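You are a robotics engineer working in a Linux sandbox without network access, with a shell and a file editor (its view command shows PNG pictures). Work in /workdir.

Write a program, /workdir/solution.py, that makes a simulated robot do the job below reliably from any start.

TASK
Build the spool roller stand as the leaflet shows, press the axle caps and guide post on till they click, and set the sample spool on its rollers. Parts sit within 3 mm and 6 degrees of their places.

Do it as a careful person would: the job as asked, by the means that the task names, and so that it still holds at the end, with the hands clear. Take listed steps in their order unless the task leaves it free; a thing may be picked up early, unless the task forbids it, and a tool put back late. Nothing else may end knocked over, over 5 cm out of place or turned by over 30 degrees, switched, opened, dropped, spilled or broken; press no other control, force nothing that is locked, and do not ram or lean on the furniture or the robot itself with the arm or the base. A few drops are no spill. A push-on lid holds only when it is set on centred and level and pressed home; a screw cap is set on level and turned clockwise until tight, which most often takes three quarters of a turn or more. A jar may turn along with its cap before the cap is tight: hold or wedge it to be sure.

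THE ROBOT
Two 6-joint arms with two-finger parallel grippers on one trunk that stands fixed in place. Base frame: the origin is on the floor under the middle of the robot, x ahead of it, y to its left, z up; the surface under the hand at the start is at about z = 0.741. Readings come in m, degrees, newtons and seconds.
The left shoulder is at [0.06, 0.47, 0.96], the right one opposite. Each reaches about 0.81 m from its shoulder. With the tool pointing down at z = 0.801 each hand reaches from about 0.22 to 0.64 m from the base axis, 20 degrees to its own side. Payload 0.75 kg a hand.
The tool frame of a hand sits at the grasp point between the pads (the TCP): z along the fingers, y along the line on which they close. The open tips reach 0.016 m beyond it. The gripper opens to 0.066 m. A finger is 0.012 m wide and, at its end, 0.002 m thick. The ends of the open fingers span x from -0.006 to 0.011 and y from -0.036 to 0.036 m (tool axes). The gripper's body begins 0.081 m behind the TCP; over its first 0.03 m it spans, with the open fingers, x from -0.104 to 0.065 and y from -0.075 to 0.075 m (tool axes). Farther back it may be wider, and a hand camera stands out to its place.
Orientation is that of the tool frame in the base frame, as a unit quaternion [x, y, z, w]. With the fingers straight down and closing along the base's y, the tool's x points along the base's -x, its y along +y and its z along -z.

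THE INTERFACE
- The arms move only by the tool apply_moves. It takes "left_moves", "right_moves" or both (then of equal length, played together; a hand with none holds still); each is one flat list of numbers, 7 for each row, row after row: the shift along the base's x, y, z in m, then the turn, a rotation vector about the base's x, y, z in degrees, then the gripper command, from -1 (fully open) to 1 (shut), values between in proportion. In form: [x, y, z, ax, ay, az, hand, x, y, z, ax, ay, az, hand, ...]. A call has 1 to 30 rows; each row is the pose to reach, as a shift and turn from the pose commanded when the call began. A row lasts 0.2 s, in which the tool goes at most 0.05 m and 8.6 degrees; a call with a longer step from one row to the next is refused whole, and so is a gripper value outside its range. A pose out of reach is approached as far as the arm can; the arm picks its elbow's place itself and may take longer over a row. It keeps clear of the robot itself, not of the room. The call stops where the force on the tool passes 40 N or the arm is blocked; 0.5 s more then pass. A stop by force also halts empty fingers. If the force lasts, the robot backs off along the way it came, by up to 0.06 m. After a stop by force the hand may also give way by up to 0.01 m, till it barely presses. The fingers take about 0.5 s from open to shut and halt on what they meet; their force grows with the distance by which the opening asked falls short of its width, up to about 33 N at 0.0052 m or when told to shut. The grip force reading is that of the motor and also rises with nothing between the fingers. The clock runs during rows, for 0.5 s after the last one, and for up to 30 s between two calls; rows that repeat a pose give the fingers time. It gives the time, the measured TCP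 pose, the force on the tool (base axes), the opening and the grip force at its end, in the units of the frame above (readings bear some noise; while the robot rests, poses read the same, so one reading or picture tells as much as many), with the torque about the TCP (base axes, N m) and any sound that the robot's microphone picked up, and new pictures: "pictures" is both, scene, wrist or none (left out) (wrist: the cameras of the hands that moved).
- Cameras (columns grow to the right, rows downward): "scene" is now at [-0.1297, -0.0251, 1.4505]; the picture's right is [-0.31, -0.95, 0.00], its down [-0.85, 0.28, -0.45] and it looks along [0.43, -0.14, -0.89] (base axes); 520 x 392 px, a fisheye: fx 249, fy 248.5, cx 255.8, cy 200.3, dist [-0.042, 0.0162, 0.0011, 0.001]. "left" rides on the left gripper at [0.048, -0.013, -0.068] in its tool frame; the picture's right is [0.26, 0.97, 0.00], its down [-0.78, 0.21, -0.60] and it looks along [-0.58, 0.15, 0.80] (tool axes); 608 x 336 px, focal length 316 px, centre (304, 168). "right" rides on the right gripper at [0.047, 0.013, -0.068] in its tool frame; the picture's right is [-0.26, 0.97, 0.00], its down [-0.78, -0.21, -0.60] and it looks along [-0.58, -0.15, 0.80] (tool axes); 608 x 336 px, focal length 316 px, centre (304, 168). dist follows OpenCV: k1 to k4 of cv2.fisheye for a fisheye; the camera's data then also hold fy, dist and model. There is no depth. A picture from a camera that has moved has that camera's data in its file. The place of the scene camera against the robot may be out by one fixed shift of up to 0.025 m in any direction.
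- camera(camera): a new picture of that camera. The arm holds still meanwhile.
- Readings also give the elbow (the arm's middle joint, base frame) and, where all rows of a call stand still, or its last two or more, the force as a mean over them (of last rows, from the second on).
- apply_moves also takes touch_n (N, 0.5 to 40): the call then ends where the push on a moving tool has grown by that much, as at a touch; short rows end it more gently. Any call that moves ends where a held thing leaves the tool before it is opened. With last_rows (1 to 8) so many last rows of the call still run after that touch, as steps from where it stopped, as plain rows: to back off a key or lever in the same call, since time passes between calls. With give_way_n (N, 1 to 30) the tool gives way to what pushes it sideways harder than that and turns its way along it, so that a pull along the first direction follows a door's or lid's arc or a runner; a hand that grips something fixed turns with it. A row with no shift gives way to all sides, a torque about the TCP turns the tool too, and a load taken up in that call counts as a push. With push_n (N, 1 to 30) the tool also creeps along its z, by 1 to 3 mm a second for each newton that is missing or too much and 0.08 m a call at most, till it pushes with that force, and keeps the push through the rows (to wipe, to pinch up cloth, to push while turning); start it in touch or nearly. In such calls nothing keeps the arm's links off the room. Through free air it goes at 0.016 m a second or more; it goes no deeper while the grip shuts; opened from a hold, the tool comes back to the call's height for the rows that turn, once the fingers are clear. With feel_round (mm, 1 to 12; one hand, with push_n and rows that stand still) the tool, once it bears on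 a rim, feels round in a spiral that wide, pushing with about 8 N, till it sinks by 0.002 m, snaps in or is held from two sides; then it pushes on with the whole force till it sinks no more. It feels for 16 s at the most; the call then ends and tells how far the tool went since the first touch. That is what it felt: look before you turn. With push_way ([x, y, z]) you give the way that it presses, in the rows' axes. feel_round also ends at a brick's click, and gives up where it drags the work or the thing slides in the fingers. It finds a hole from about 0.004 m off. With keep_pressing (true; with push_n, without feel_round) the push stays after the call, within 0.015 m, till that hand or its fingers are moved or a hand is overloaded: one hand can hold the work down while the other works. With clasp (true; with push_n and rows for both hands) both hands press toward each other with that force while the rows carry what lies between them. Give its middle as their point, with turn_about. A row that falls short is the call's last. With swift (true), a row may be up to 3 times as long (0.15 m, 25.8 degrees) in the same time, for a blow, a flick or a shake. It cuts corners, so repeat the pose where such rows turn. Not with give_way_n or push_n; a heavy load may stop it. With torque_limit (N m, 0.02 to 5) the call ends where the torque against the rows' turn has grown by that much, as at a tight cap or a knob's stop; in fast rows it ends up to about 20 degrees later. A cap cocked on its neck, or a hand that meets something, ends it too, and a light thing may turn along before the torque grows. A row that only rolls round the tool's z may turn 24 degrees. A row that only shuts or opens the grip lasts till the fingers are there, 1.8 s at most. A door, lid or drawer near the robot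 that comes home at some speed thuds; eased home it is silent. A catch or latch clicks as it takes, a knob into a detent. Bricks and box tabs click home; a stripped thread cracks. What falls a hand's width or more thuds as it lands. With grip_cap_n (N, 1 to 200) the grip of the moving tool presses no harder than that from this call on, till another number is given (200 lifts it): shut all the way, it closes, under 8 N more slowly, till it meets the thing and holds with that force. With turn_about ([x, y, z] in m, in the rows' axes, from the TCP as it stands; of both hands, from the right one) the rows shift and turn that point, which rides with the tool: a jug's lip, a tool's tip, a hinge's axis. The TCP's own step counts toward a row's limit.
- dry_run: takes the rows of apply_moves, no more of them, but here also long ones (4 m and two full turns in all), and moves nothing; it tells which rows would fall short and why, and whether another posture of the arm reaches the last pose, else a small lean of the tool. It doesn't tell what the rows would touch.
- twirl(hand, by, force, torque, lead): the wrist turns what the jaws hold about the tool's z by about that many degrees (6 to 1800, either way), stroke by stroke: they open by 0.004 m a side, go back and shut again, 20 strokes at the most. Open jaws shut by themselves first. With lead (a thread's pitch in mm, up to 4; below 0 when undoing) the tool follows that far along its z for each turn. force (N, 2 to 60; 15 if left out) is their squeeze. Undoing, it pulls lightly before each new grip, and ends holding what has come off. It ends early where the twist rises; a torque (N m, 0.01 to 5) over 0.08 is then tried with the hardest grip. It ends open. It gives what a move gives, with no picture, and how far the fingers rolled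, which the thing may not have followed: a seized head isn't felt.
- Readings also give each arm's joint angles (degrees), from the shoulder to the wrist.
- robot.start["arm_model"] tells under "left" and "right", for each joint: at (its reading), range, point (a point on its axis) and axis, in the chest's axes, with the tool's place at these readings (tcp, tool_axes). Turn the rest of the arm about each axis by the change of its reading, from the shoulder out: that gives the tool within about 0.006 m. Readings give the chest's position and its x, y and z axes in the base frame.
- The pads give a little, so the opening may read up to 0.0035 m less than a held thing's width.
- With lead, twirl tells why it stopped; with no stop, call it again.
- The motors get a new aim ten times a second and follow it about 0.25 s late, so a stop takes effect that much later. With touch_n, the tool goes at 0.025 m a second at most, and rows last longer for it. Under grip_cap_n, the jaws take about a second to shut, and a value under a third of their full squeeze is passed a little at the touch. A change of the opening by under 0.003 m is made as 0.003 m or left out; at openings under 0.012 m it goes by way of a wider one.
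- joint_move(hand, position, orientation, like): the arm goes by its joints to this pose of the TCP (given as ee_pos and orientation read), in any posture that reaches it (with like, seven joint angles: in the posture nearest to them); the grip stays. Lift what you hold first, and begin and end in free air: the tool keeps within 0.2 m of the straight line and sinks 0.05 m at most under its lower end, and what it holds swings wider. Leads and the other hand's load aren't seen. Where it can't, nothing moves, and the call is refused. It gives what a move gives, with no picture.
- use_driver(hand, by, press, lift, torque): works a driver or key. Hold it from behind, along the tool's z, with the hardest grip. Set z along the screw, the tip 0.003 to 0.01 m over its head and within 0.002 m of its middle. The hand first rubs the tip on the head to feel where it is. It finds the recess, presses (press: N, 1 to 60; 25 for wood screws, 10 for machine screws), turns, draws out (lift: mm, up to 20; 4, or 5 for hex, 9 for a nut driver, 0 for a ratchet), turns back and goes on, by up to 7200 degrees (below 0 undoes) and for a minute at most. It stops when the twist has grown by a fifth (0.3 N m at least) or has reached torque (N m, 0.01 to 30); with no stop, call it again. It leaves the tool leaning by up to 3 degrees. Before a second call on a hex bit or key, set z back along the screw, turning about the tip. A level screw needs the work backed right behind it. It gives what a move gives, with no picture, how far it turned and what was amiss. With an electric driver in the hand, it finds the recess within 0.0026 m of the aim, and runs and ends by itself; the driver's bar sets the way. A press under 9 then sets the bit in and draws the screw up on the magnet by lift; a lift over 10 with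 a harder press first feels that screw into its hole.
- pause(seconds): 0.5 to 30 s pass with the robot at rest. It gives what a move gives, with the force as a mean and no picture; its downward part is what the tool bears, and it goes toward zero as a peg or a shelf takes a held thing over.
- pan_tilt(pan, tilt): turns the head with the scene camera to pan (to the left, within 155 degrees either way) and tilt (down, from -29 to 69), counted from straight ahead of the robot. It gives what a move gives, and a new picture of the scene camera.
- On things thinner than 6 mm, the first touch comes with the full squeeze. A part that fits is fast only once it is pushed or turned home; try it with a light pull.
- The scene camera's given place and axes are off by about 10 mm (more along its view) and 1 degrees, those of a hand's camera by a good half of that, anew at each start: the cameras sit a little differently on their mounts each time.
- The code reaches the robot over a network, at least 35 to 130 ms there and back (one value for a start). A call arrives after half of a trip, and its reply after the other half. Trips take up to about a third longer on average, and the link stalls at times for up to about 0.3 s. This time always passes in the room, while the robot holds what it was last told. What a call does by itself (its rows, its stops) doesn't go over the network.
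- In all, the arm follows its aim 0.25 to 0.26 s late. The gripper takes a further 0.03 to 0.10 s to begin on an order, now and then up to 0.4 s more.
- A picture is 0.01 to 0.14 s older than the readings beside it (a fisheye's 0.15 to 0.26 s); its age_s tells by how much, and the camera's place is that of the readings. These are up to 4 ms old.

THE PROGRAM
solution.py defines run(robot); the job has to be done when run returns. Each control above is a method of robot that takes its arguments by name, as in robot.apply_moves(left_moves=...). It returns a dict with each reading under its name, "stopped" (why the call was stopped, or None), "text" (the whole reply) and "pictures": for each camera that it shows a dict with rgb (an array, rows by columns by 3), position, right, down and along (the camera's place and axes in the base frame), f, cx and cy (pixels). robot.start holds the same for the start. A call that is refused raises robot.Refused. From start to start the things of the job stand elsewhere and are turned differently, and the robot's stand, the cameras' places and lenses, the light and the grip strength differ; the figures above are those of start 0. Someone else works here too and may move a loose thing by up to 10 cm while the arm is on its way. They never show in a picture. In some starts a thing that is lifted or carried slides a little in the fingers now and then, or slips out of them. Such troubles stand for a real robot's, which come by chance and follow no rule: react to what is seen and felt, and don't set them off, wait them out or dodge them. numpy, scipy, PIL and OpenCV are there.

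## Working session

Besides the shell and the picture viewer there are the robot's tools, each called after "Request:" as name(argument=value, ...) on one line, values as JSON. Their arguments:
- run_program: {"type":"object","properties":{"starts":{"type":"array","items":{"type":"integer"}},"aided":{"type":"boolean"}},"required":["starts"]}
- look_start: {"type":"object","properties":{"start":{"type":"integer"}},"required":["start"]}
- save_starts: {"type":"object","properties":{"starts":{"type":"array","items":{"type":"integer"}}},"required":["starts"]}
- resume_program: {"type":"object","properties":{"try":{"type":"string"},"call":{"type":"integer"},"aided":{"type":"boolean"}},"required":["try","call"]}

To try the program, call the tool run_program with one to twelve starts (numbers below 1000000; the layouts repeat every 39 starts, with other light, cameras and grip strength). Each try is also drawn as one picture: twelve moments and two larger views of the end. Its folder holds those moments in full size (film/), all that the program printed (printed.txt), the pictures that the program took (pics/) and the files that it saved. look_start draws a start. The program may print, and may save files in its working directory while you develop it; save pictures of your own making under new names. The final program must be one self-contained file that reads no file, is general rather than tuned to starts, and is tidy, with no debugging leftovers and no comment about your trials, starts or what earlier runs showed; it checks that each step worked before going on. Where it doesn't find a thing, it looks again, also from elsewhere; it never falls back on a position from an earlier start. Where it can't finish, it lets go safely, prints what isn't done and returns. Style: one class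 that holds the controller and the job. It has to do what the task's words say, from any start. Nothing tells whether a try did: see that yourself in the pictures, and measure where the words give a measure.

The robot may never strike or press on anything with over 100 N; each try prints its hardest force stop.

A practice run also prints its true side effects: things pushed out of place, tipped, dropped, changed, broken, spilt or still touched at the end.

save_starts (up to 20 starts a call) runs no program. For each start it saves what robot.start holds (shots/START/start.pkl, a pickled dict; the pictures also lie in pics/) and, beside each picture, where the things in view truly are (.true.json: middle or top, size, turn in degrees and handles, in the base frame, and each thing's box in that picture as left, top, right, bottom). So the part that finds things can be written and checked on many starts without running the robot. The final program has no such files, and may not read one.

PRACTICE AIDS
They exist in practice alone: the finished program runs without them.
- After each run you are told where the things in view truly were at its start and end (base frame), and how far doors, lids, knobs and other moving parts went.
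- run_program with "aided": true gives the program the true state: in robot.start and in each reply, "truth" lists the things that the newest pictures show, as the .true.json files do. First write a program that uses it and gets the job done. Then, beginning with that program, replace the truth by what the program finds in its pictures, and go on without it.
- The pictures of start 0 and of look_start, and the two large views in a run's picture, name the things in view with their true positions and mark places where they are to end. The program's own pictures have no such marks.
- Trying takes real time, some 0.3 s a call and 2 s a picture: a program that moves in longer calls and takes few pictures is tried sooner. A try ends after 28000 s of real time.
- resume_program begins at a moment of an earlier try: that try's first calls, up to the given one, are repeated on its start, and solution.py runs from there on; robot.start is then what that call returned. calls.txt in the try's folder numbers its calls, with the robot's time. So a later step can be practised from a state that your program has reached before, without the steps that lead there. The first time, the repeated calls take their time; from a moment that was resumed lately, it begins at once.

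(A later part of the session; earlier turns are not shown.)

```bash
cd /workdir && cat src/30_solids.py src/40_parts.py
```

```text
# ---------------------------------------------------------------- solid models

def prism(axis, low, high, outline, far_outline=None):
    """A convex solid between two outlines across an axis, as its two rings of corners."""
    rings = (low, outline), (high, outline if far_outline is None else far_outline)
    return np.vstack([np.insert(np.array(ring, float), axis, at, axis=1) for at, ring in rings])


def rectangle(a0, a1, b0, b1):
    return [(a0, b0), (a1, b0), (a1, b1), (a0, b1)]


def box(x0, x1, y0, y1, z0, z1):
    return prism(2, z0, z1, rectangle(x0, x1, y0, y1))


def polygon(radius, corners=24):
    angles = np.arange(corners) * 2 * np.pi / corners
    return radius * np.c_[np.cos(angles), np.sin(angles)]


def cylinder(radius, low, high, far_radius=None, corners=24):
    """A cylinder or cone along x."""
    return prism(0, low, high, polygon(radius, corners), polygon(far_radius or radius, corners))


def make_shape(spacing, **solids_by_colour):
    """The union of convex solids: their bounding planes, and points along the edges that lie bare."""
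    solids, colours, planes, edges = [], [], [], []
    for colour, group in solids_by_colour.items():
        for corners in group:
            corners, n = corners * MM, len(corners) // 2
            ring = np.arange(n)
            after = (ring + 1) % n
            a, b, c = corners[np.vstack([np.c_[ring, after, after + n], ring[:3] * n // 3, ring[:3] * n // 3 + n]).T]
            normals = unit(np.cross(unit(b - a), unit(c - a)))
            normals *= np.sign(((a - corners.mean(0)) * normals).sum(1))[:, None]
            for i, j in zip(ring, after):
                for start, end, face in (i, i + n, ring[i - 1]), (i, j, n), (i + n, j + n, n + 1):
                    run = corners[end] - corners[start]
                    count = max(1, int(norm(run) / (spacing * MM)))
                    edges += [np.r_[corners[start] + run * (k + 0.5) / count, unit(run), normals[i], normals[face],
                                    len(solids)] for k in range(count)]
            planes.append(np.c_[normals, -(normals * a).sum(1)])
            solids.append(corners)
            colours.append(colour)
    shape = Record(spacing=spacing * MM, solids=solids, colours=np.array(colours), corners=np.vstack(solids),
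                   planes=np.vstack(planes).astype(np.float32), starts=np.cumsum([0] + [len(p) for p in planes[:-1]]))
    shape.radius, shape.low, shape.high = norm(shape.corners, axis=1).max(), shape.corners.min(0), shape.corners.max(0)
    points, runs, one, other, solid = np.split(np.array(edges), [3, 6, 9, 12], axis=1)
    bare = np.ones(len(points), bool)
    for face, beyond in (one, other), (other, one):
        outward = unit(beyond - face * (face * beyond).sum(1, keepdims=True))
        bare &= distance(shape, points + 0.1 * MM * outward - 0.002 * MM * face) > 0
    shape.points, shape.runs, shape.faces = points[bare], runs[bare], np.array([one[bare], other[bare]])
    shape.paint = shape.colours[solid[bare, 0].astype(int)]
    return shape


def distance(shape, points):
    """About how far points lie outside a shape; negative inside."""
    heights = points.astype(np.float32) @ shape.planes[:, :3].T + shape.planes[:, 3]
    return np.maximum.reduceat(heights, shape.starts, axis=-1).min(-1)


def touches(shape, points, margin):
    """Whether any of the points comes within a margin of a shape."""
    near = points[((points > shape.low - margin) & (points < shape.high + margin)).all(1)]
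    return len(near) > 0 and distance(shape, near).min() < margin


def collide(shape, T, other, U, margin):
    """Whether two shapes at their poses come within a margin of each other."""
    sides = (shape, other, inv(T) @ U), (other, shape, inv(U) @ T)
    for a, b, relative in sides:
        corners = apply(relative, b.corners)
        if (corners.min(0) > a.high + margin).any() or (corners.max(0) < a.low - margin).any():
            return False
    return any(touches(a, apply(relative, b.points), margin) for a, b, relative in sides)


def cast(shape, eye, points):
    """The share of the way from the eye to each point at which the ray enters the shape, or infinity."""
    slopes = (points - eye).astype(np.float32) @ shape.planes[:, :3].T
    slopes[slopes == 0] = 1e-12
    shares = -(shape.planes[:, :3] @ eye + shape.planes[:, 3] + 0.02 * MM).astype(np.float32) / slopes
    enter = np.maximum.reduceat(np.where(slopes < 0, shares, 0), shape.starts, axis=1)
    leave = np.minimum.reduceat(np.where(slopes > 0, shares, np.inf), shape.starts, axis=1)
    return np.where(enter < leave, enter, np.inf).min(1)


# ---------------------------------------------------------------- the hand and the kit

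FINGERTIPS = np.array([3.7, 0, 16]) * MM


def finger_solids(opening):
    tip = prism(2, -36, 16, rectangle(-19.97, 19.07, 5.14, 24.61), rectangle(-1.26, 8.73, 0, 1.56))
    root = prism(1, 5.1, 27, [(19, -36), (30, -51), (33, -60), (30, -70), (-31, -70), (-20, -36)])
    return [[(solid + Y * opening / 2) * [1, side, 1] for side in (1, -1)] for solid in (tip, root)]


@cache
def finger_shape(opening):
    """The fingers as the hand's camera sees them, at an opening in millimetres."""
    tips, roots = finger_solids(opening)
    return make_shape(1.5, black=tips, unseen=roots)


@cache
def hand_shapes(opening):
    """The fingers and, with room to spare, the camera, rail, bracket and wrist."""
    body = [box(30, 67, -27, 27, -110, -63), box(-35, 35, -81, 81, -135, -66), box(-108, 0, -30, 30, -130, -77),
            prism(2, -240, -110, polygon(48, 8))]
    return [make_shape(3, black=sum(finger_solids(opening), [])), make_shape(8, black=body)]


def vee(thickness, length, height, mouth, bottom):
    """A V block across x; the first, second and fourth measures are halves."""
    return [prism(0, -thickness, thickness, [(0, 3), (s * length, 3), (s * length, height), (s * mouth, height),
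                                             (0, bottom)]) for s in (1, -1)]


def pocket():
    """A V block between two notched and chamfered walls."""
    wall = np.array([(3.92, 3), (6.83, 3), (6.83, 25), (5.25, 25), (3.92, 21.16)])
    return (vee(3.92, 16.16, 21.66, 13.25, 8) + [box(s * 3.92, s * 6.83, -5.57, 5.57, 3, 17.67) for s in (1, -1)]
            + [prism(1, e * 5.57, e * 16.16, wall * [s, 1]) for e, s in product((1, -1), repeat=2)])


def socket():
    wall = np.array([(6.25, 3), (9.43, 3), (9.43, 17.69), (7.33, 17.69), (6.25, 16.19)])
    return [prism(axis, -9.43, 9.43, wall * [s, 1]) - Y * 67.05 for axis, s in product((0, 1), (1, -1))]


def pairs(solids, x, ys, z=0):
    """Copies of solids on both sides of the middle, in rows."""
    return [solid + [s * x, y, z] for solid, s, y in product(solids, (1, -1), ys)]


def at(x=0, y=0, z=0, turn=(0, 0, 0)):
    """A pose in millimetres and degrees."""
    return pose(np.array([x, y, z]) * MM, np.radians(turn))


def pinches(point, closing, width, leans, beyond=0, cost=0, spare=9, ways=(1, -1)):
    """Grips from above that close on a point, lean about the closing line and reach beyond the point."""
    grips = []
    for lean, way in product(leans, ways):
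        along = apply(pose(turn=closing * lean * DEG), -Z)
        tool = frame((point + along * beyond) * MM, along, way * closing) @ pose(-FINGERTIPS)
        grips.append(Record(tool=tool, width=width * MM, opening=round(width + spare), cost=cost))
    return grips


def make_kind(name, colour, shape, rests, grips=(), alike=turns(X, 1), freedom=None, weight=0.2, holds=()):
    """A kind of thing: how it looks, rests on a table and is gripped, which turns leave it alike or are free."""
    return Record(name=name, colour=colour, shape=shape, rests=rests, grips=grips, alike=alike,
                  freedom=alike if freedom is None else freedom, weight=weight, holds=holds)


ROUND = turns(X, 48)
BEARING = make_kind(
    'bearing', 'blue', make_shape(1, steel=[cylinder(10.9, -3.4, 3.4)],
                                  blue=[cylinder(9.4, s * 3.3, s * 3.5) for s in (1, -1)]),
    rests=[at(z=3.5, turn=Y * 90), at(z=11)], alike=ROUND,
    grips=[grip for beyond, cost in ((-5, 0), (-6, 0.3), (-7, 1))
           for grip in pinches((0, 0, 0), X, 7, [0], beyond, cost, ways=[1])])
ROLLER = make_kind(
    'roller', 'purple', make_shape(1.5, purple=[cylinder(11.86, -25.15, 25.15), cylinder(14.72, 25.15, 27.77),
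                                                cylinder(14.72, -27.77, -25.15)]),
    rests=[at(z=15), at(z=28, turn=Y * 90)], alike=ROUND,
    grips=pinches((0, 0, 0), Y, 24, range(-50, 51, 10), 5, ways=[1]))
for two_ended in BEARING, ROLLER:
    two_ended.alike = two_ended.freedom = np.vstack([ROUND, ROUND @ at(turn=Z * 180)])
AXLE = make_kind(
    'axle', 'orange', make_shape(1.5, orange=[cylinder(9.7, 42, 56, corners=6)],
                                 steel=[cylinder(3.7, -52, 42, corners=16), cylinder(1.6, -55.5, -52, 3.7, 16)]),
    rests=[at(z=6.5, turn=Y * -2.8)], alike=turns(X, 6), freedom=ROUND, weight=0.4,
    grips=pinches((50, 0, 0), Y, 19.5, range(-30, 46, 5), 4))
CAP = make_kind(
    'axle cap', 'black', make_shape(1, black=[cylinder(9.85, -6.16, 6.16, corners=6)]
                                    + [cylinder(9.85, s * 6.16, s * 6.95, 8.9, 6) for s in (1, -1)]),
    rests=[at(z=8.5), at(z=7, turn=Y * 90), at(z=7, turn=Y * -90)], alike=turns(X, 6), freedom=ROUND,
    grips=pinches((-1.5, 0, 0), Y, 19.5, range(-45, 46, 10), 3))
POST = make_kind(
    'guide post', 'orange', make_shape(1, orange=[box(-6, 6, -6, 6, -32.6, 23.4),
                                                  prism(1, -6.01, 6.01, polygon(9.9)) + Z * 23.4]),
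    rests=[at(z=33.5), at(z=6, turn=X * 90), at(z=8.3, turn=Y * 86)], alike=turns(Z, 2),
    grips=pinches((0, 0, 8), Y, 12, range(-50, 51, 10), spare=14))
SPOOL = make_kind(
    'spool', 'green', make_shape(4, black=[cylinder(70, s * 20.2, s * 22.5, corners=48) for s in (1, -1)],
                                 green=[cylinder(57, -20.2, 20.2, corners=48)]),
    rests=[at(z=70)], alike=ROUND, weight=2.5, grips=pinches((0, 0, 0), X, 45, [0], -38, spare=20))
BASE = make_kind(
    'base', 'yellow', make_shape(2, yellow=[box(-42.6, 42.6, -79.6, 79.6, 2.26, 4.68)] + socket() + pairs(
        pocket(), 35.95, (-20, 60)) + pairs(vee(3.06, 13.96, 16.73, 10.92, 5.6), 17.05, (-20, 60))),
    rests=[at()], weight=0.8,
    grips=[grip for point, closing, width, cost in (
        ((0, -67, 11), X, 19, 0.6), ((0, -67, 11), Y, 19, 0.3), ((36, -20, 12), X, 14, 0), ((-36, -20, 12), X, 14, 0),
        ((36, -20, 13), Y, 32, 0), ((-36, -20, 13), Y, 32, 0), ((36, 60, 12), X, 14, 0.5), ((-36, 60, 12), X, 14, 0.5),
        ((36, 60, 13), Y, 32, 0.3), ((-36, 60, 13), Y, 32, 0.3))
        for grip in pinches(point, closing, width, range(-48, 49, 12), cost=cost, spare=8)])
BEARING_RACK = make_kind(
    'bearing rack', 'purple', make_shape(2.5, grey=[box(-75.3, 75.3, -130.2, 130.2, 1, 3)] + pairs(
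        pocket(), 36, (-105, -40), -4) + pairs(vee(3.06, 13.96, 16.73, 10.92, 5.6), 17.05, (30, 100), -1.1)),
    rests=[at()], holds=[(BEARING, at(x, y, 20)) for y in (-105, -40) for x in (36, -36)]
    + [(ROLLER, at(0, y, 22)) for y in (30, 100)])
AXLE_RACK = make_kind(
    'axle rack', 'green', make_shape(2.5, grey=[box(-75.5, 75.5, -125.2, 125.2, 1, 3)]
                                     + pairs(vee(3, 9, 19.1, 6, 12.8), 30, (-108, -55))),
    rests=[at()], holds=[(AXLE, at(3, y, 18)) for y in (-108, -55)] + [(SPOOL, at(0, 53.3, 74))])
LEAFLET = make_shape(20, unseen=[prism(0, -450, 450, [(0, 0), (250, 0), (250, 280), (180, 280)])])

# The leaflet's steps: a part's seat on the base, the way out of it, and how far out the part is free.
STEPS = [Record(kind=kind, seat=seat, way=way, depth=depth * MM) for kind, seats, way, depth in (
    (BEARING, [at(x, y, 24) for y in (60, -20) for x in (36, -36)], Z, 14),
    (ROLLER, [at(0, y, 23) for y in (60, -20)], Z, 20),
    (AXLE, [at(1, y, 24) for y in (60, -20)], X, 101),
    (CAP, [at(-51, y, 24) for y in (60, -20)], -X, 14),
    (POST, [at(0, -67, 38.5)], Z, 15),
    (SPOOL, [at(0, 20, 96)], Z, 10)) for seat in seats]
```

```bash
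cd /workdir && cat src/70_control.py
```

```text
# ---------------------------------------------------------------- the controller and the job

OPEN = 66
PARKED = {side: at(330, y, 1040, Y * 180) for side, y in zip(HANDS, (420, -420))}
ON_TABLE = (20, 20, 0.3, 0.15, 0.15, 10)
ANYHOW = (30, 30, 30, 5, 5, 10)


class Builder:
    """Moves the arms, keeps track of the things on the table and works through the leaflet."""

    def __init__(self, robot):
        self.robot, self.table, self.things, self.fence, self.heard = robot, 0.741, [], [], ''
        self.base, self.parts, self.outline, self.done = None, [], None, 0
        self.arms = {}
        for side in HANDS:
            picture = robot.start['pictures'][side]
            camera = frame(picture['position'], np.array(picture['along']), picture['down'])
            self.arms[side] = Record(
                side=side, mount=inv(forward(side, read_joints(side, robot.start))) @ camera, pose=np.eye(4),
                offset=np.zeros(6), sureness=np.diag(np.radians([1, 0.4, 0.6, 2, 1.5, 3]) ** -2),
                play=np.c_[np.zeros(6), FRICTION], doubt=np.array([np.eye(2) * (0.3 * f) ** 2 for f in FRICTION]),
                push=np.zeros(3), opening=OPEN, load=None)
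        self.read(robot.start)

    # ------------------------------------------------------------ moving

    def other(self, arm):
        return self.arms[HANDS[arm.side == 'left']]

    def read(self, reply):
        self.reply = reply
        self.heard += reply['text'].lower()
        for side, arm in self.arms.items():
            before, arm.q = arm.pose, read_joints(side, reply) + arm.offset
            arm.pose, arm.width = forward(side, arm.q), reply[side + '_grip_width']
            if arm.load:
                self.shift(arm.load, arm.pose @ inv(before) @ arm.load.pose)

    def command(self, arm, q, way):
        """The motor angles that bring the soft joints to q against weight, friction and the wanted push."""
        force = arm.push + Z * (arm.load.kind.weight if arm.load else 0)
        torques = jacobian(arm.side, q, apply(forward(arm.side, q), FINGERTIPS))[:3].T @ force
        return q - arm.offset - sag(arm.side, q) + torques / STIFFNESS + arm.play[:, 0] + way * arm.play[:, 1]

    def anchor(self, arm):
        """Sets the commanded pose outright, so that later rows start from a known one."""
        arm.aim = self.command(arm, arm.q, 0)
        T = forward(arm.side, arm.aim)
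        self.read(self.robot.joint_move(hand=arm.side, position=T[:3, 3].tolist(),
                                        orientation=Rotation.from_matrix(T[:3, :3]).as_quat().tolist(),
                                        like=self.reply[arm.side + '_joint angles']))

    def send(self, paths):
        """Plays motor angles, a row each, for one arm or both."""
        count = max(map(len, paths.values()))
        for first in range(0, count, 30):
            moves = {}
            for side, path in paths.items():
                arm, rows = self.arms[side], (path + path[-1:] * count)[first:min(count, first + 30)]
                steps = np.array([gap(forward(side, arm.aim), forward(side, aim)) for aim in rows])
                grip = np.full(len(rows), 1 - 2 * arm.opening / OPEN)
                moves[side + '_moves'], arm.aim = np.c_[steps[:, :3], steps[:, 3:] / DEG, grip].ravel().tolist(), rows[-1]
            self.read(self.robot.apply_moves(**moves))
            stopped = self.reply['stopped']
            if stopped:
                for side in paths:
                    self.arms[side].push = np.zeros(3)
                    self.anchor(self.arms[side])
                raise RuntimeError(f'the move was stopped ({stopped})')

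    def drive(self, goals, free=True):
        """Moves arms straight to joint angles. In free air, what they miss by teaches their bias and friction."""
        paths, ways, spans = {}, {}, {}
        for side, q in goals.items():
            arm = self.arms[side]
            ways[side], spans[side] = np.sign(q - arm.q) * (abs(q - arm.q) > 0.02 * DEG), abs(q - arm.q).max()
            first, last = self.command(arm, arm.q, ways[side]), self.command(arm, q, ways[side])
            shares = (1 - np.cos(np.linspace(0, np.pi, 3 + int(1.6 * row_count(side, first, last))))) / 2
            paths[side] = [*np.linspace(arm.aim, first, 2 + int(2 * row_count(side, arm.aim, first)))[1:],
                           *(first + np.outer(shares[1:], last - first)), last]
        self.send(paths)
        for side, q in goals.items() if free else ():
            arm, effect = self.arms[side], np.c_[abs(ways[side]), ways[side]]
            arm.doubt += np.diag([0.04 * DEG + 0.01 * min(spans[side], 0.4), 0.002 * min(spans[side], 0.4)]) ** 2
            link = np.einsum('jab,jb->ja', arm.doubt, effect)
            gain = link / ((link * effect).sum(1, keepdims=True) + (0.06 * DEG) ** 2)
            arm.play += gain * np.clip(q - arm.q, -DEG, DEG)[:, None]
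            arm.doubt -= gain[:, :, None] * link[:, None]

    def joints_for(self, arm, T, focus):
        """Joint angles for a tool pose. A slight change is made without the elbow, and is exact at the focus."""
        q = inverse(arm.side, T)
        if abs(q[2] - arm.q[2]) < 0.8 * DEG:
            rows = jacobian(arm.side, q, focus) * np.repeat([1, 0.03], 3)[:, None]
            q += (arm.q[2] - q[2]) * np.insert(-np.linalg.pinv(np.delete(rows, 2, 1)) @ rows[:, 2], 2, 1)
        return q

    def glide(self, arm, T, stride=15 * MM, within=np.inf, focus=None, free=True):
        """Moves the tool along a line in strides, then corrects till the focus is within so much of its place."""
        focus = apply(T, FINGERTIPS) if focus is None else focus
        start, step = arm.pose, gap(arm.pose, T)
        for share in np.linspace(0, 1, 2 + int(norm(step[:3]) / stride))[1:]:
            U = moved(start, step * share)
            self.drive({arm.side: self.joints_for(arm, U, focus)}, free)
        for attempt in range(12):
            if norm(apply(arm.pose @ inv(T), focus) - focus) < within * (1 + attempt / 10):
                break
            self.drive({arm.side: self.joints_for(arm, T, focus)}, free)

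    def route(self, arm, goal):
        """Joint angles along the lowest way to a tool pose that touches nothing, or None."""
        loads = placed(self.group(arm.load), inv(arm.pose) @ arm.load.pose) if arm.load else []
        obstacles = self.bodies(arm.load) + self.fence + self.hand(self.other(arm))
        ends = np.array([apply(T, FINGERTIPS) for T in (arm.pose, goal)])
        for height in 0, 0.08, 0.11, 0.15, 0.2, 0.26, 0.32:
            knots = [arm.q, inverse(arm.side, goal)]
            for T in arm.pose, goal:
                rise = self.table + height - T[2, 3]
                if rise > 0:
                    above = pose(rise * (Z + 0.25 * unit(SHOULDER[arm.side] - T[:3, 3]) * [1, 1, 0])) @ T
                    knots.insert(-1, np.clip(inverse(arm.side, above), JOINT_LOW, JOINT_HIGH))
            tools = (forward(arm.side, q) for a, b in zip(knots, knots[1:])
                     for q in np.linspace(a, b, 2 + int(2 * row_count(arm.side, a, b)))[1:])
            if all(is_clear(arm.side, T, round(arm.width / MM), obstacles, self.table,
                            min(15 * MM, 0.2 * norm(ends - apply(T, FINGERTIPS), axis=1).min()), loads) for T in tools):
                return knots[1:]
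        return None

    def travel(self, arm, goal):
        knots = self.route(arm, goal)
        if knots is None:
            raise RuntimeError('there is no free way for the hand')
        for q in knots:
            self.drive({arm.side: q})

    def park(self, arm):
        if norm(gap(arm.pose, PARKED[arm.side])) > 0.05:
            self.travel(arm, PARKED[arm.side])

    def set_fingers(self, arm, opening):
        """Opens the fingers to so many millimetres; 0 grips."""
        if opening != arm.opening:
            arm.opening = opening
            self.send({arm.side: [arm.aim] * 3})
```

```bash
cd /workdir && cat src/50_vision.py src/60_plan.py
```

```text
# ---------------------------------------------------------------- seeing

HUES = {'yellow': (30, 64, 0.5), 'orange': (-8, 26, 0.5), 'purple': (255, 315, 0.35),
        'green': (68, 135, 0.4), 'blue': (195, 240, 0.35)}
PALETTE = ['nothing', *HUES, 'black', 'grey', 'steel', 'unseen']
TINTS = {'yellow': (0.5, 0.5, -1.1), 'orange': (1.0, -0.6, -0.5), 'purple': (0.9, -2.1, 1.1),
         'green': (-0.4, 1.1, -0.8), 'blue': (-1.6, 0.0, 1.5), 'black': (-0.15, -0.2, -0.15)}


def make_view(rgb, camera, focal, centre):
    """A pinhole picture, balanced so that the table is white, with the camera's pose."""
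    rgb = rgb.astype(np.float32)
    sample = rgb[::4, ::4].reshape(-1, 3)
    greys = sample[np.ptp(sample, axis=1) <= 0.35 * sample.max(1)]
    white = greys[greys.sum(1) >= np.percentile(greys.sum(1), 70)].mean(0) if len(greys) else 255
    rgb /= white + 1
    return Record(rgb=rgb, camera=camera, focal=focal, centre=np.array(centre), hidden=np.zeros(rgb.shape[:2], bool),
                  grain=np.median(np.abs(np.diff(rgb.mean(2)))))


def has_colour(rgb, colour, strictness=1):
    """Which pixels show one of the parts' colours."""
    hue, saturation, value = np.moveaxis(cv2.cvtColor(np.maximum(rgb, 0), cv2.COLOR_RGB2HSV), -1, 0)
    if colour == 'black':
        return (value < 0.45) & (saturation * value < 0.08)
    low, high, least = HUES[colour]
    return ((hue - low) % 360 < high - low) & (saturation > least * strictness) & (saturation * value > 0.07)


def project(view, points):
    """Pixels and depths of points."""
    local = apply(inv(view.camera), points)
    return local[..., :2] / np.maximum(local[..., 2:], 2 * MM) * view.focal + view.centre, local[..., 2]


def backproject(view, pixel, height):
    """The point at a height that a pixel shows."""
    ray = view.camera[:3, :3] @ np.r_[(np.asarray(pixel) - view.centre) / view.focal, 1]
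    return view.camera[:3, 3] + ray * (height - view.camera[2, 3]) / min(ray[2], -0.05)


def render(view, bodies):
    """A picture of (shape, pose) bodies, later ones in front: for each pixel its number in PALETTE."""
    image = np.zeros(view.hidden.shape, np.uint8)
    for shape, T in bodies:
        solids = [(*project(view, apply(T, corners)), paint) for corners, paint in zip(shape.solids, shape.colours)]
        for pixels, depths, paint in sorted(solids, key=lambda solid: -solid[1].mean()):
            if depths.mean() > 0:
                outline = cv2.convexHull(np.round(pixels * 8).astype(np.int32))
                cv2.fillConvexPoly(image, outline, PALETTE.index(paint), cv2.LINE_8, 3)
    return image


def placed(group, T):
    return [(shape, T @ offset) for shape, offset in group]


def grown(mask, pixels):
    disc = cv2.getStructuringElement(cv2.MORPH_ELLIPSE, (2 * pixels + 1,) * 2)
    return cv2.dilate(mask.astype(np.uint8), disc) > 0


def unobstructed(view, points, bodies):
    """Which points lie in the picture with neither a finger nor another thing in front."""
    pixels, depths = project(view, points)
    free = (depths > 0.01) & (pixels > 3).all(1) & (pixels < np.array(view.hidden.shape[::-1]) - 4).all(1)
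    free[free] = ~view.hidden[tuple(np.round(pixels[free, ::-1]).astype(int).T)]
    eye = view.camera[:3, 3]
    rays = unit(points - eye)
    for shape, T in bodies:
        near = free & (norm(np.cross(rays, T[:3, 3] - eye), axis=1) < shape.radius)
        if near.any():
            free[near] = cast(shape, apply(inv(T), eye), apply(inv(T), points[near])) > 0.99
    return free


def visible_edges(view, shape, T, bodies):
    """The edge points of a shape that a view should show, each with the outward direction in the picture."""
    eye = apply(inv(T), view.camera[:3, 3])
    sight = unit(eye - shape.points)
    one, other = (shape.faces * sight).sum(2)
    outline = one * other < 0
    crease = (one > 0.15) & (other > 0.15) & ((shape.faces[0] * shape.faces[1]).sum(1) < 0.85)
    index = np.flatnonzero(outline | crease)
    index = index[unobstructed(view, apply(T, shape.points[index]), bodies)]
    index = index[cast(shape, eye, shape.points[index]) > 0.995]
    points = shape.points[index]
    outward = unit(np.cross(sight[index], shape.runs[index]))
    outward *= np.sign((outward * shape.faces[:, index].sum(0)).sum(1) + 1e-9)[:, None]
    pixel = outward * norm(points - eye, axis=1)[:, None] / view.focal
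    outer = outline[index]
    for apart in 1, 3.5:
        outer[outer] = np.isinf(cast(shape, eye, (points + apart * pixel)[outer]))
    here, onward, beside = project(view, apply(T, [points, points + shape.spacing * shape.runs[index], points + pixel]))[0]
    across = unit((onward - here)[:, ::-1] * [1, -1])
    across *= np.sign((across * (beside - here)).sum(1))[:, None]
    size = np.minimum(norm(onward - here, axis=1) / 2, 1) * (shape.paint[index] != 'unseen')
    return Record(points=points, across=across, size=size, outer=outer, paint=shape.paint[index])


def find_edges(view, edges, T, reach):
    """Where the picture shows each edge point, within so many pixels across it, and how much that counts."""
    pixels = project(view, apply(T, edges.points))[0]
    if not len(pixels):
        return pixels, np.zeros(0)
    offsets = np.arange(-reach - 2, reach + 2.1, 0.5)
    grid = (pixels[:, None] + edges.across[:, None] * offsets[:, None]).astype(np.float32)
    lines = cv2.remap(view.rgb, grid[..., 0], grid[..., 1], cv2.INTER_CUBIC, borderMode=cv2.BORDER_REPLICATE)
    drops = lines[:, 2:-4] - lines[:, 4:-2]
    strength = np.abs(drops.mean(2))
    worth = np.where(edges.outer, 1.0, 0.3 * (reach < 3.5)) * edges.size
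    for colour in TINTS.keys() & set(edges.paint):
        own = (edges.paint == colour) & (edges.outer | (colour == 'blue'))
        if own.any():
            inside = has_colour(lines[own], colour, 0.6)[:, :-6] | (colour == 'black')
            strength[own] = (drops[own] @ np.float32(TINTS[colour])) * inside
    strength *= cv2.remap(np.uint8(~view.hidden), grid[:, 3:-3, 0], grid[:, 3:-3, 1], cv2.INTER_NEAREST)
    before, here, after = strength[:, :-2], strength[:, 1:-1], strength[:, 2:]
    offsets = offsets[4:-4]
    peaks = here * (here >= before) * (here >= after)
    best = np.arange(len(peaks)), np.argmax(peaks * np.exp(-0.5 * (offsets / reach) ** 2), axis=1)
    between = (before - after)[best] / ((before - 2 * here + after)[best] - 1e-9)
    found = pixels + edges.across * (offsets[best[1]] + 0.25 * np.clip(between, -1, 1))[:, None]
    return found, worth * (peaks[best] > max(0.025, 4 * view.grain))


def edge_equations(view, edges, T, found):
    """The misfit of edge points in pixels, and its change with a shift and turn of the shape."""
    points = apply(T, edges.points)
    pixels, depths = project(view, points)
    slope = np.c_[edges.across * view.focal, -(edges.across * (pixels - view.centre)).sum(1)] / depths[:, None]
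    slope = slope @ view.camera[:3, :3].T
    return ((pixels - found) * edges.across).sum(1), np.c_[slope, np.cross(points - T[:3, 3], slope)]


def fit(sights, guess, prior, reaches):
    """Fits one pose to sights: a view, the group of bodies that it shows, and others that may be in the way."""
    T = guess
    for reach in reaches:
        matches = []
        for view, group, others in sights:
            for number, (shape, offset) in enumerate(group):
                edges = visible_edges(view, shape, T @ offset, [*others, *placed(group[:number] + group[number + 1:], T)])
                edges.points = apply(offset, edges.points)
                matches.append((view, edges, *find_edges(view, edges, T, reach)))
        worth = np.concatenate([match[3] for match in matches])
        for _ in range(4):
            misfit, rows = map(np.concatenate, zip(*[edge_equations(v, e, T, found) for v, e, found, _ in matches]))
            weights = worth / (1 + (4 * misfit / reach) ** 2) / (reach / 2) ** 2
            information = rows.T @ (rows * weights[:, None])
            T = moved(T, -np.linalg.solve(information + prior, rows.T @ (weights * misfit) + prior @ gap(guess, T)))
    counted = np.concatenate([edges.outer * edges.size for _, edges, _, _ in matches])
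    agreeing = counted[(worth > 0) & (np.abs(misfit) < 1)].sum()
    return Record(pose=T, information=information, shown=counted.sum(), support=agreeing / max(counted.sum(), 1))


def certainty(spreads, T=np.eye(4), axes=None):
    """The inverse covariance of pose T from three spreads in millimetres and three in degrees.

    They count along the base's axes, or along and about the axes of the given frame.
    """
    rows = np.eye(6)
    if axes is not None:
        rows[:3, 3:] = np.cross(axes[:3, 3] - T[:3, 3], np.eye(3))
        rows = np.kron(np.eye(2), axes[:3, :3].T) @ rows
    rows /= (np.array(spreads) * np.repeat([MM, DEG], 3))[:, None]
    return rows.T @ rows


def search(view, group, poses, reach, seen, painted):
    """Slides each pose over the table by up to so many pixels, till the group's colours best cover the picture's."""
    margin, results = reach + 8, []
    seen = np.pad(seen, margin).astype(np.float32)
    painted = {colour: np.pad(mask, margin) * seen for colour, mask in painted.items()}
    for T in poses:
        image = render(view, placed(group, T))
        x, y, w, h = cv2.boundingRect(image)
        if w < 2:
            continue
        window = np.s_[y:y + h + 2 * margin, x:x + w + 2 * margin]
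        both, either = 0, 1
        for colour, mask in painted.items():
            stamp = np.pad(image[y:y + h, x:x + w] == PALETTE.index(colour), 8)
            common, shown, around = (cv2.matchTemplate(a[window], b.astype(np.float32), cv2.TM_CCORR)
                                     for a, b in ((mask, stamp), (seen, stamp), (mask, grown(stamp, 8))))
            both, either = both + common, either + 0.8 * shown + 0.2 * float(stamp.sum()) + around - common
        _, overlap, _, shift = cv2.minMaxLoc(both / either)
        middle = backproject(view, project(view, T[:3, 3])[0] + shift - reach, T[2, 3])
        results.append(Record(overlap=overlap, pose=pose(middle - T[:3, 3]) @ T))
    return sorted(results, key=lambda result: -result.overlap)


def detect(view, kind, group, rests, table, others):
    """Poses on the table that would explain the patches of a thing's colour in a view, the best first."""
    colours = TINTS.keys() & {paint for shape, _ in group for paint in shape.colours}
    painted = {colour: has_colour(view.rgb, colour) for colour in colours}
    seen = ~view.hidden & ~grown(render(view, others) == PALETTE.index(kind.colour), 4)
    middle = np.vstack([apply(offset, corners) for shape, offset in group
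                        for corners, paint in zip(shape.solids, shape.colours) if paint == kind.colour]).mean(0)
    apart = 40 if kind is BEARING_RACK else 3
    count, patches = cv2.connectedComponents(np.uint8(grown(painted[kind.colour] & seen, apart)))
    patches, results = patches * (painted[kind.colour] & seen), []
    for number, rest in product(np.argsort(-np.bincount(patches.ravel(), minlength=count)[1:])[:12] + 1, rests):
        pixels = np.argwhere(patches == number)[:, ::-1]
        point = backproject(view, pixels.mean(0), table + apply(rest, middle)[2])
        poses = pose(point) @ turns(Z, 36) @ pose(-apply(rest, middle)) @ rest
        areas = [(render(view, placed(group, T)) == PALETTE.index(kind.colour)).sum() for T in poses[::5]]
        if norm(point[:2]) < 0.9 and max(8, 0.25 * min(areas)) < len(pixels) < 2.5 * max(areas):
            found = [result for result in search(view, group, poses, 12 + apart, seen, painted) if result.overlap > 0.4]
            for _ in range(3):
                results += found[:1]
                found = [result for result in found if norm(gap(result.pose, found[0].pose)[3:]) > 45 * DEG]
    return sorted(results, key=lambda result: -result.overlap)


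def solve_offsets(arms, sights):
    """The joint offsets under which all sights show one level base; also their certainty, the base and the misfit."""
    first = sights[0]
    base = twist(forward(first.arm.side, first.reading + first.arm.offset) @ first.base)
    guess = np.r_[arms[0].offset, arms[1].offset, base[[0, 1, 2, 5]]]
    prior, state = block_diag(arms[0].sureness, arms[1].sureness, np.zeros((4, 4))), guess.copy()
    for round_ in range(8):
        base, normal, pull, misfits = pose(state[12:15], Z * state[15]), prior.copy(), prior @ (state - guess), []
        for sight in sights:
            side, columns = sight.arm.side, np.arange(6) + 6 * HANDS.index(sight.arm.side)
            q, rows = sight.reading + state[columns], np.zeros((6, 16))
            error = gap(base, forward(side, q) @ sight.base)
            rows[:, columns], rows[:, 12:] = jacobian(side, q, base[:3, 3]), -np.eye(6)[:, [0, 1, 2, 5]]
            weight = inv(inv(sight.information) + inv(certainty((0.3, 0.3, 0.3, 0.15, 0.15, 0.15))))
            weight /= 1 + (round_ > 2) * error @ weight @ error / 30
            normal, pull = normal + rows.T @ weight @ rows, pull + rows.T @ weight @ error
            misfits.append(norm(error[:2]))
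        state -= np.linalg.solve(normal, pull)
    spread = inv(normal)
    return state[:12].reshape(2, 6), [inv(spread[k:k + 6, k:k + 6]) for k in (0, 6)], base, max(misfits)


# ---------------------------------------------------------------- planning

BACK_OFF = pose(-Z * 45 * MM)
LIFT = Z * 32 * MM
RUN_UP = 8 * MM


def hand_bodies(tool, opening):
    return [(shape, tool) for shape in hand_shapes(opening)]


def is_clear(side, tool, opening, obstacles, table, margin=0.5 * MM, loads=()):
    """Whether hand, forearm and loads keep a margin from the table and from (shape, pose) obstacles."""
    bodies = hand_bodies(tool, opening) + [(shape, tool @ T) for shape, T in loads]
    if min(apply(T, shape.corners)[:, 2].min() for shape, T in bodies) < table + margin:
        return False
    forearm = np.linspace(*chain(side, inverse(side, tool))[2:4, :3, 3], 12)
    return not any(any(collide(shape, T, other, U, margin) for shape, T in bodies)
                   or touches(other, apply(inv(U), forearm), 45 * MM) for other, U in obstacles)


def make_station(kind, poses, way_out, table, obstacles, seat=()):
    """A place where a thing is gripped or let go in any of these poses, with the strain of each hand and grip.

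    The bodies of the seat may touch the thing, but not the hand.
    """
    tools = poses @ np.array([grip.tool for grip in kind.grips])[:, None]
    upright = tools[..., 2, 2] < -0.5
    way = np.array([tools[upright], tools[upright] @ BACK_OFF, pose(way_out) @ tools[upright]])
    costs = np.full((2,) + upright.shape, np.inf)
    costs[:, upright] = [strain(side, way).max(0) for side in HANDS]
    return Record(kind=kind, poses=poses, way_out=way_out, table=table, obstacles=obstacles, seat=list(seat),
                  costs=costs, checked=np.zeros(costs.shape, bool))


def serves(side, grip, T, station):
    """Whether the hand gets to and from a thing at pose T, both empty and with the thing."""
    tool, shape, bodies = T @ grip.tool, station.kind.shape, station.seat + station.obstacles
    carried = [pose(station.way_out * share) @ tool for share in (1, 0.5)]
    return (is_clear(side, carried[0], grip.opening, station.obstacles, station.table, 4 * MM, [(shape, inv(grip.tool))])
            and all(is_clear(side, U, grip.opening, bodies + [(shape, T)], station.table) for U in (tool, tool @ BACK_OFF))
            and all(is_clear(side, U, grip.opening, bodies, station.table) for U in carried))


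def grip_costs(*stations):
    """For each hand and grip, the least cost of serving all stations that is not ruled out yet."""
    return sum(station.costs.min(2) for station in stations) + [grip.cost for grip in stations[0].kind.grips]


def choose_grip(*stations, limit=np.inf):
    """The best hand and grip that serve all stations, with the thing's pose at each; or None."""
    while True:
        costs = grip_costs(*stations)
        hand, number = np.unravel_index(costs.argmin(), costs.shape)
        plan = Record(cost=costs.min(), side=HANDS[hand], grip=stations[0].kind.grips[number], poses=[])
        if plan.cost >= limit:
            return None
        for station in stations:
            choice = hand, number, station.costs[hand, number].argmin()
            plan.poses.append(station.poses[choice[2]])
            if not (station.checked[choice] or serves(plan.side, plan.grip, plan.poses[-1], station)):
                station.costs[choice] = np.inf
                break
            station.checked[choice] = True
        else:
            return plan


def free_spots(kind, outline, obstacles, table, pitch, yaws):
    """The poses in which a thing stands apart from all obstacles, with its middle inside an outline."""
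    def cells(points):
        return np.clip(points[..., :2] / (2 * MM) + 600, 0, 1199).astype(np.int32)

    inside, taken = np.zeros((2, 1200, 1200), np.uint8)
    cv2.fillConvexPoly(inside, cv2.convexHull(cells(outline)), 1)
    for shape, T in obstacles:
        cv2.fillConvexPoly(taken, cv2.convexHull(cells(apply(T, shape.corners))), 1)
    firm, free = ~grown(1 - inside, 12).T, (grown(inside, 20) & ~grown(taken, 5)).T
    middles = np.array([(x, y, table) for x, y in product(np.arange(-1, 1, pitch), repeat=2)])
    poses = np.array([pose(middle) @ yaws @ kind.rests[0]
                      for middle in middles[firm[tuple(cells(middles).T)]]]).reshape(-1, 4, 4)
    rim = np.array(list(product(*np.linspace(kind.shape.low, kind.shape.high, 7).T)))
    return np.array([T for T in poses if free[tuple(cells(apply(T, rim)).T)].all()])
```

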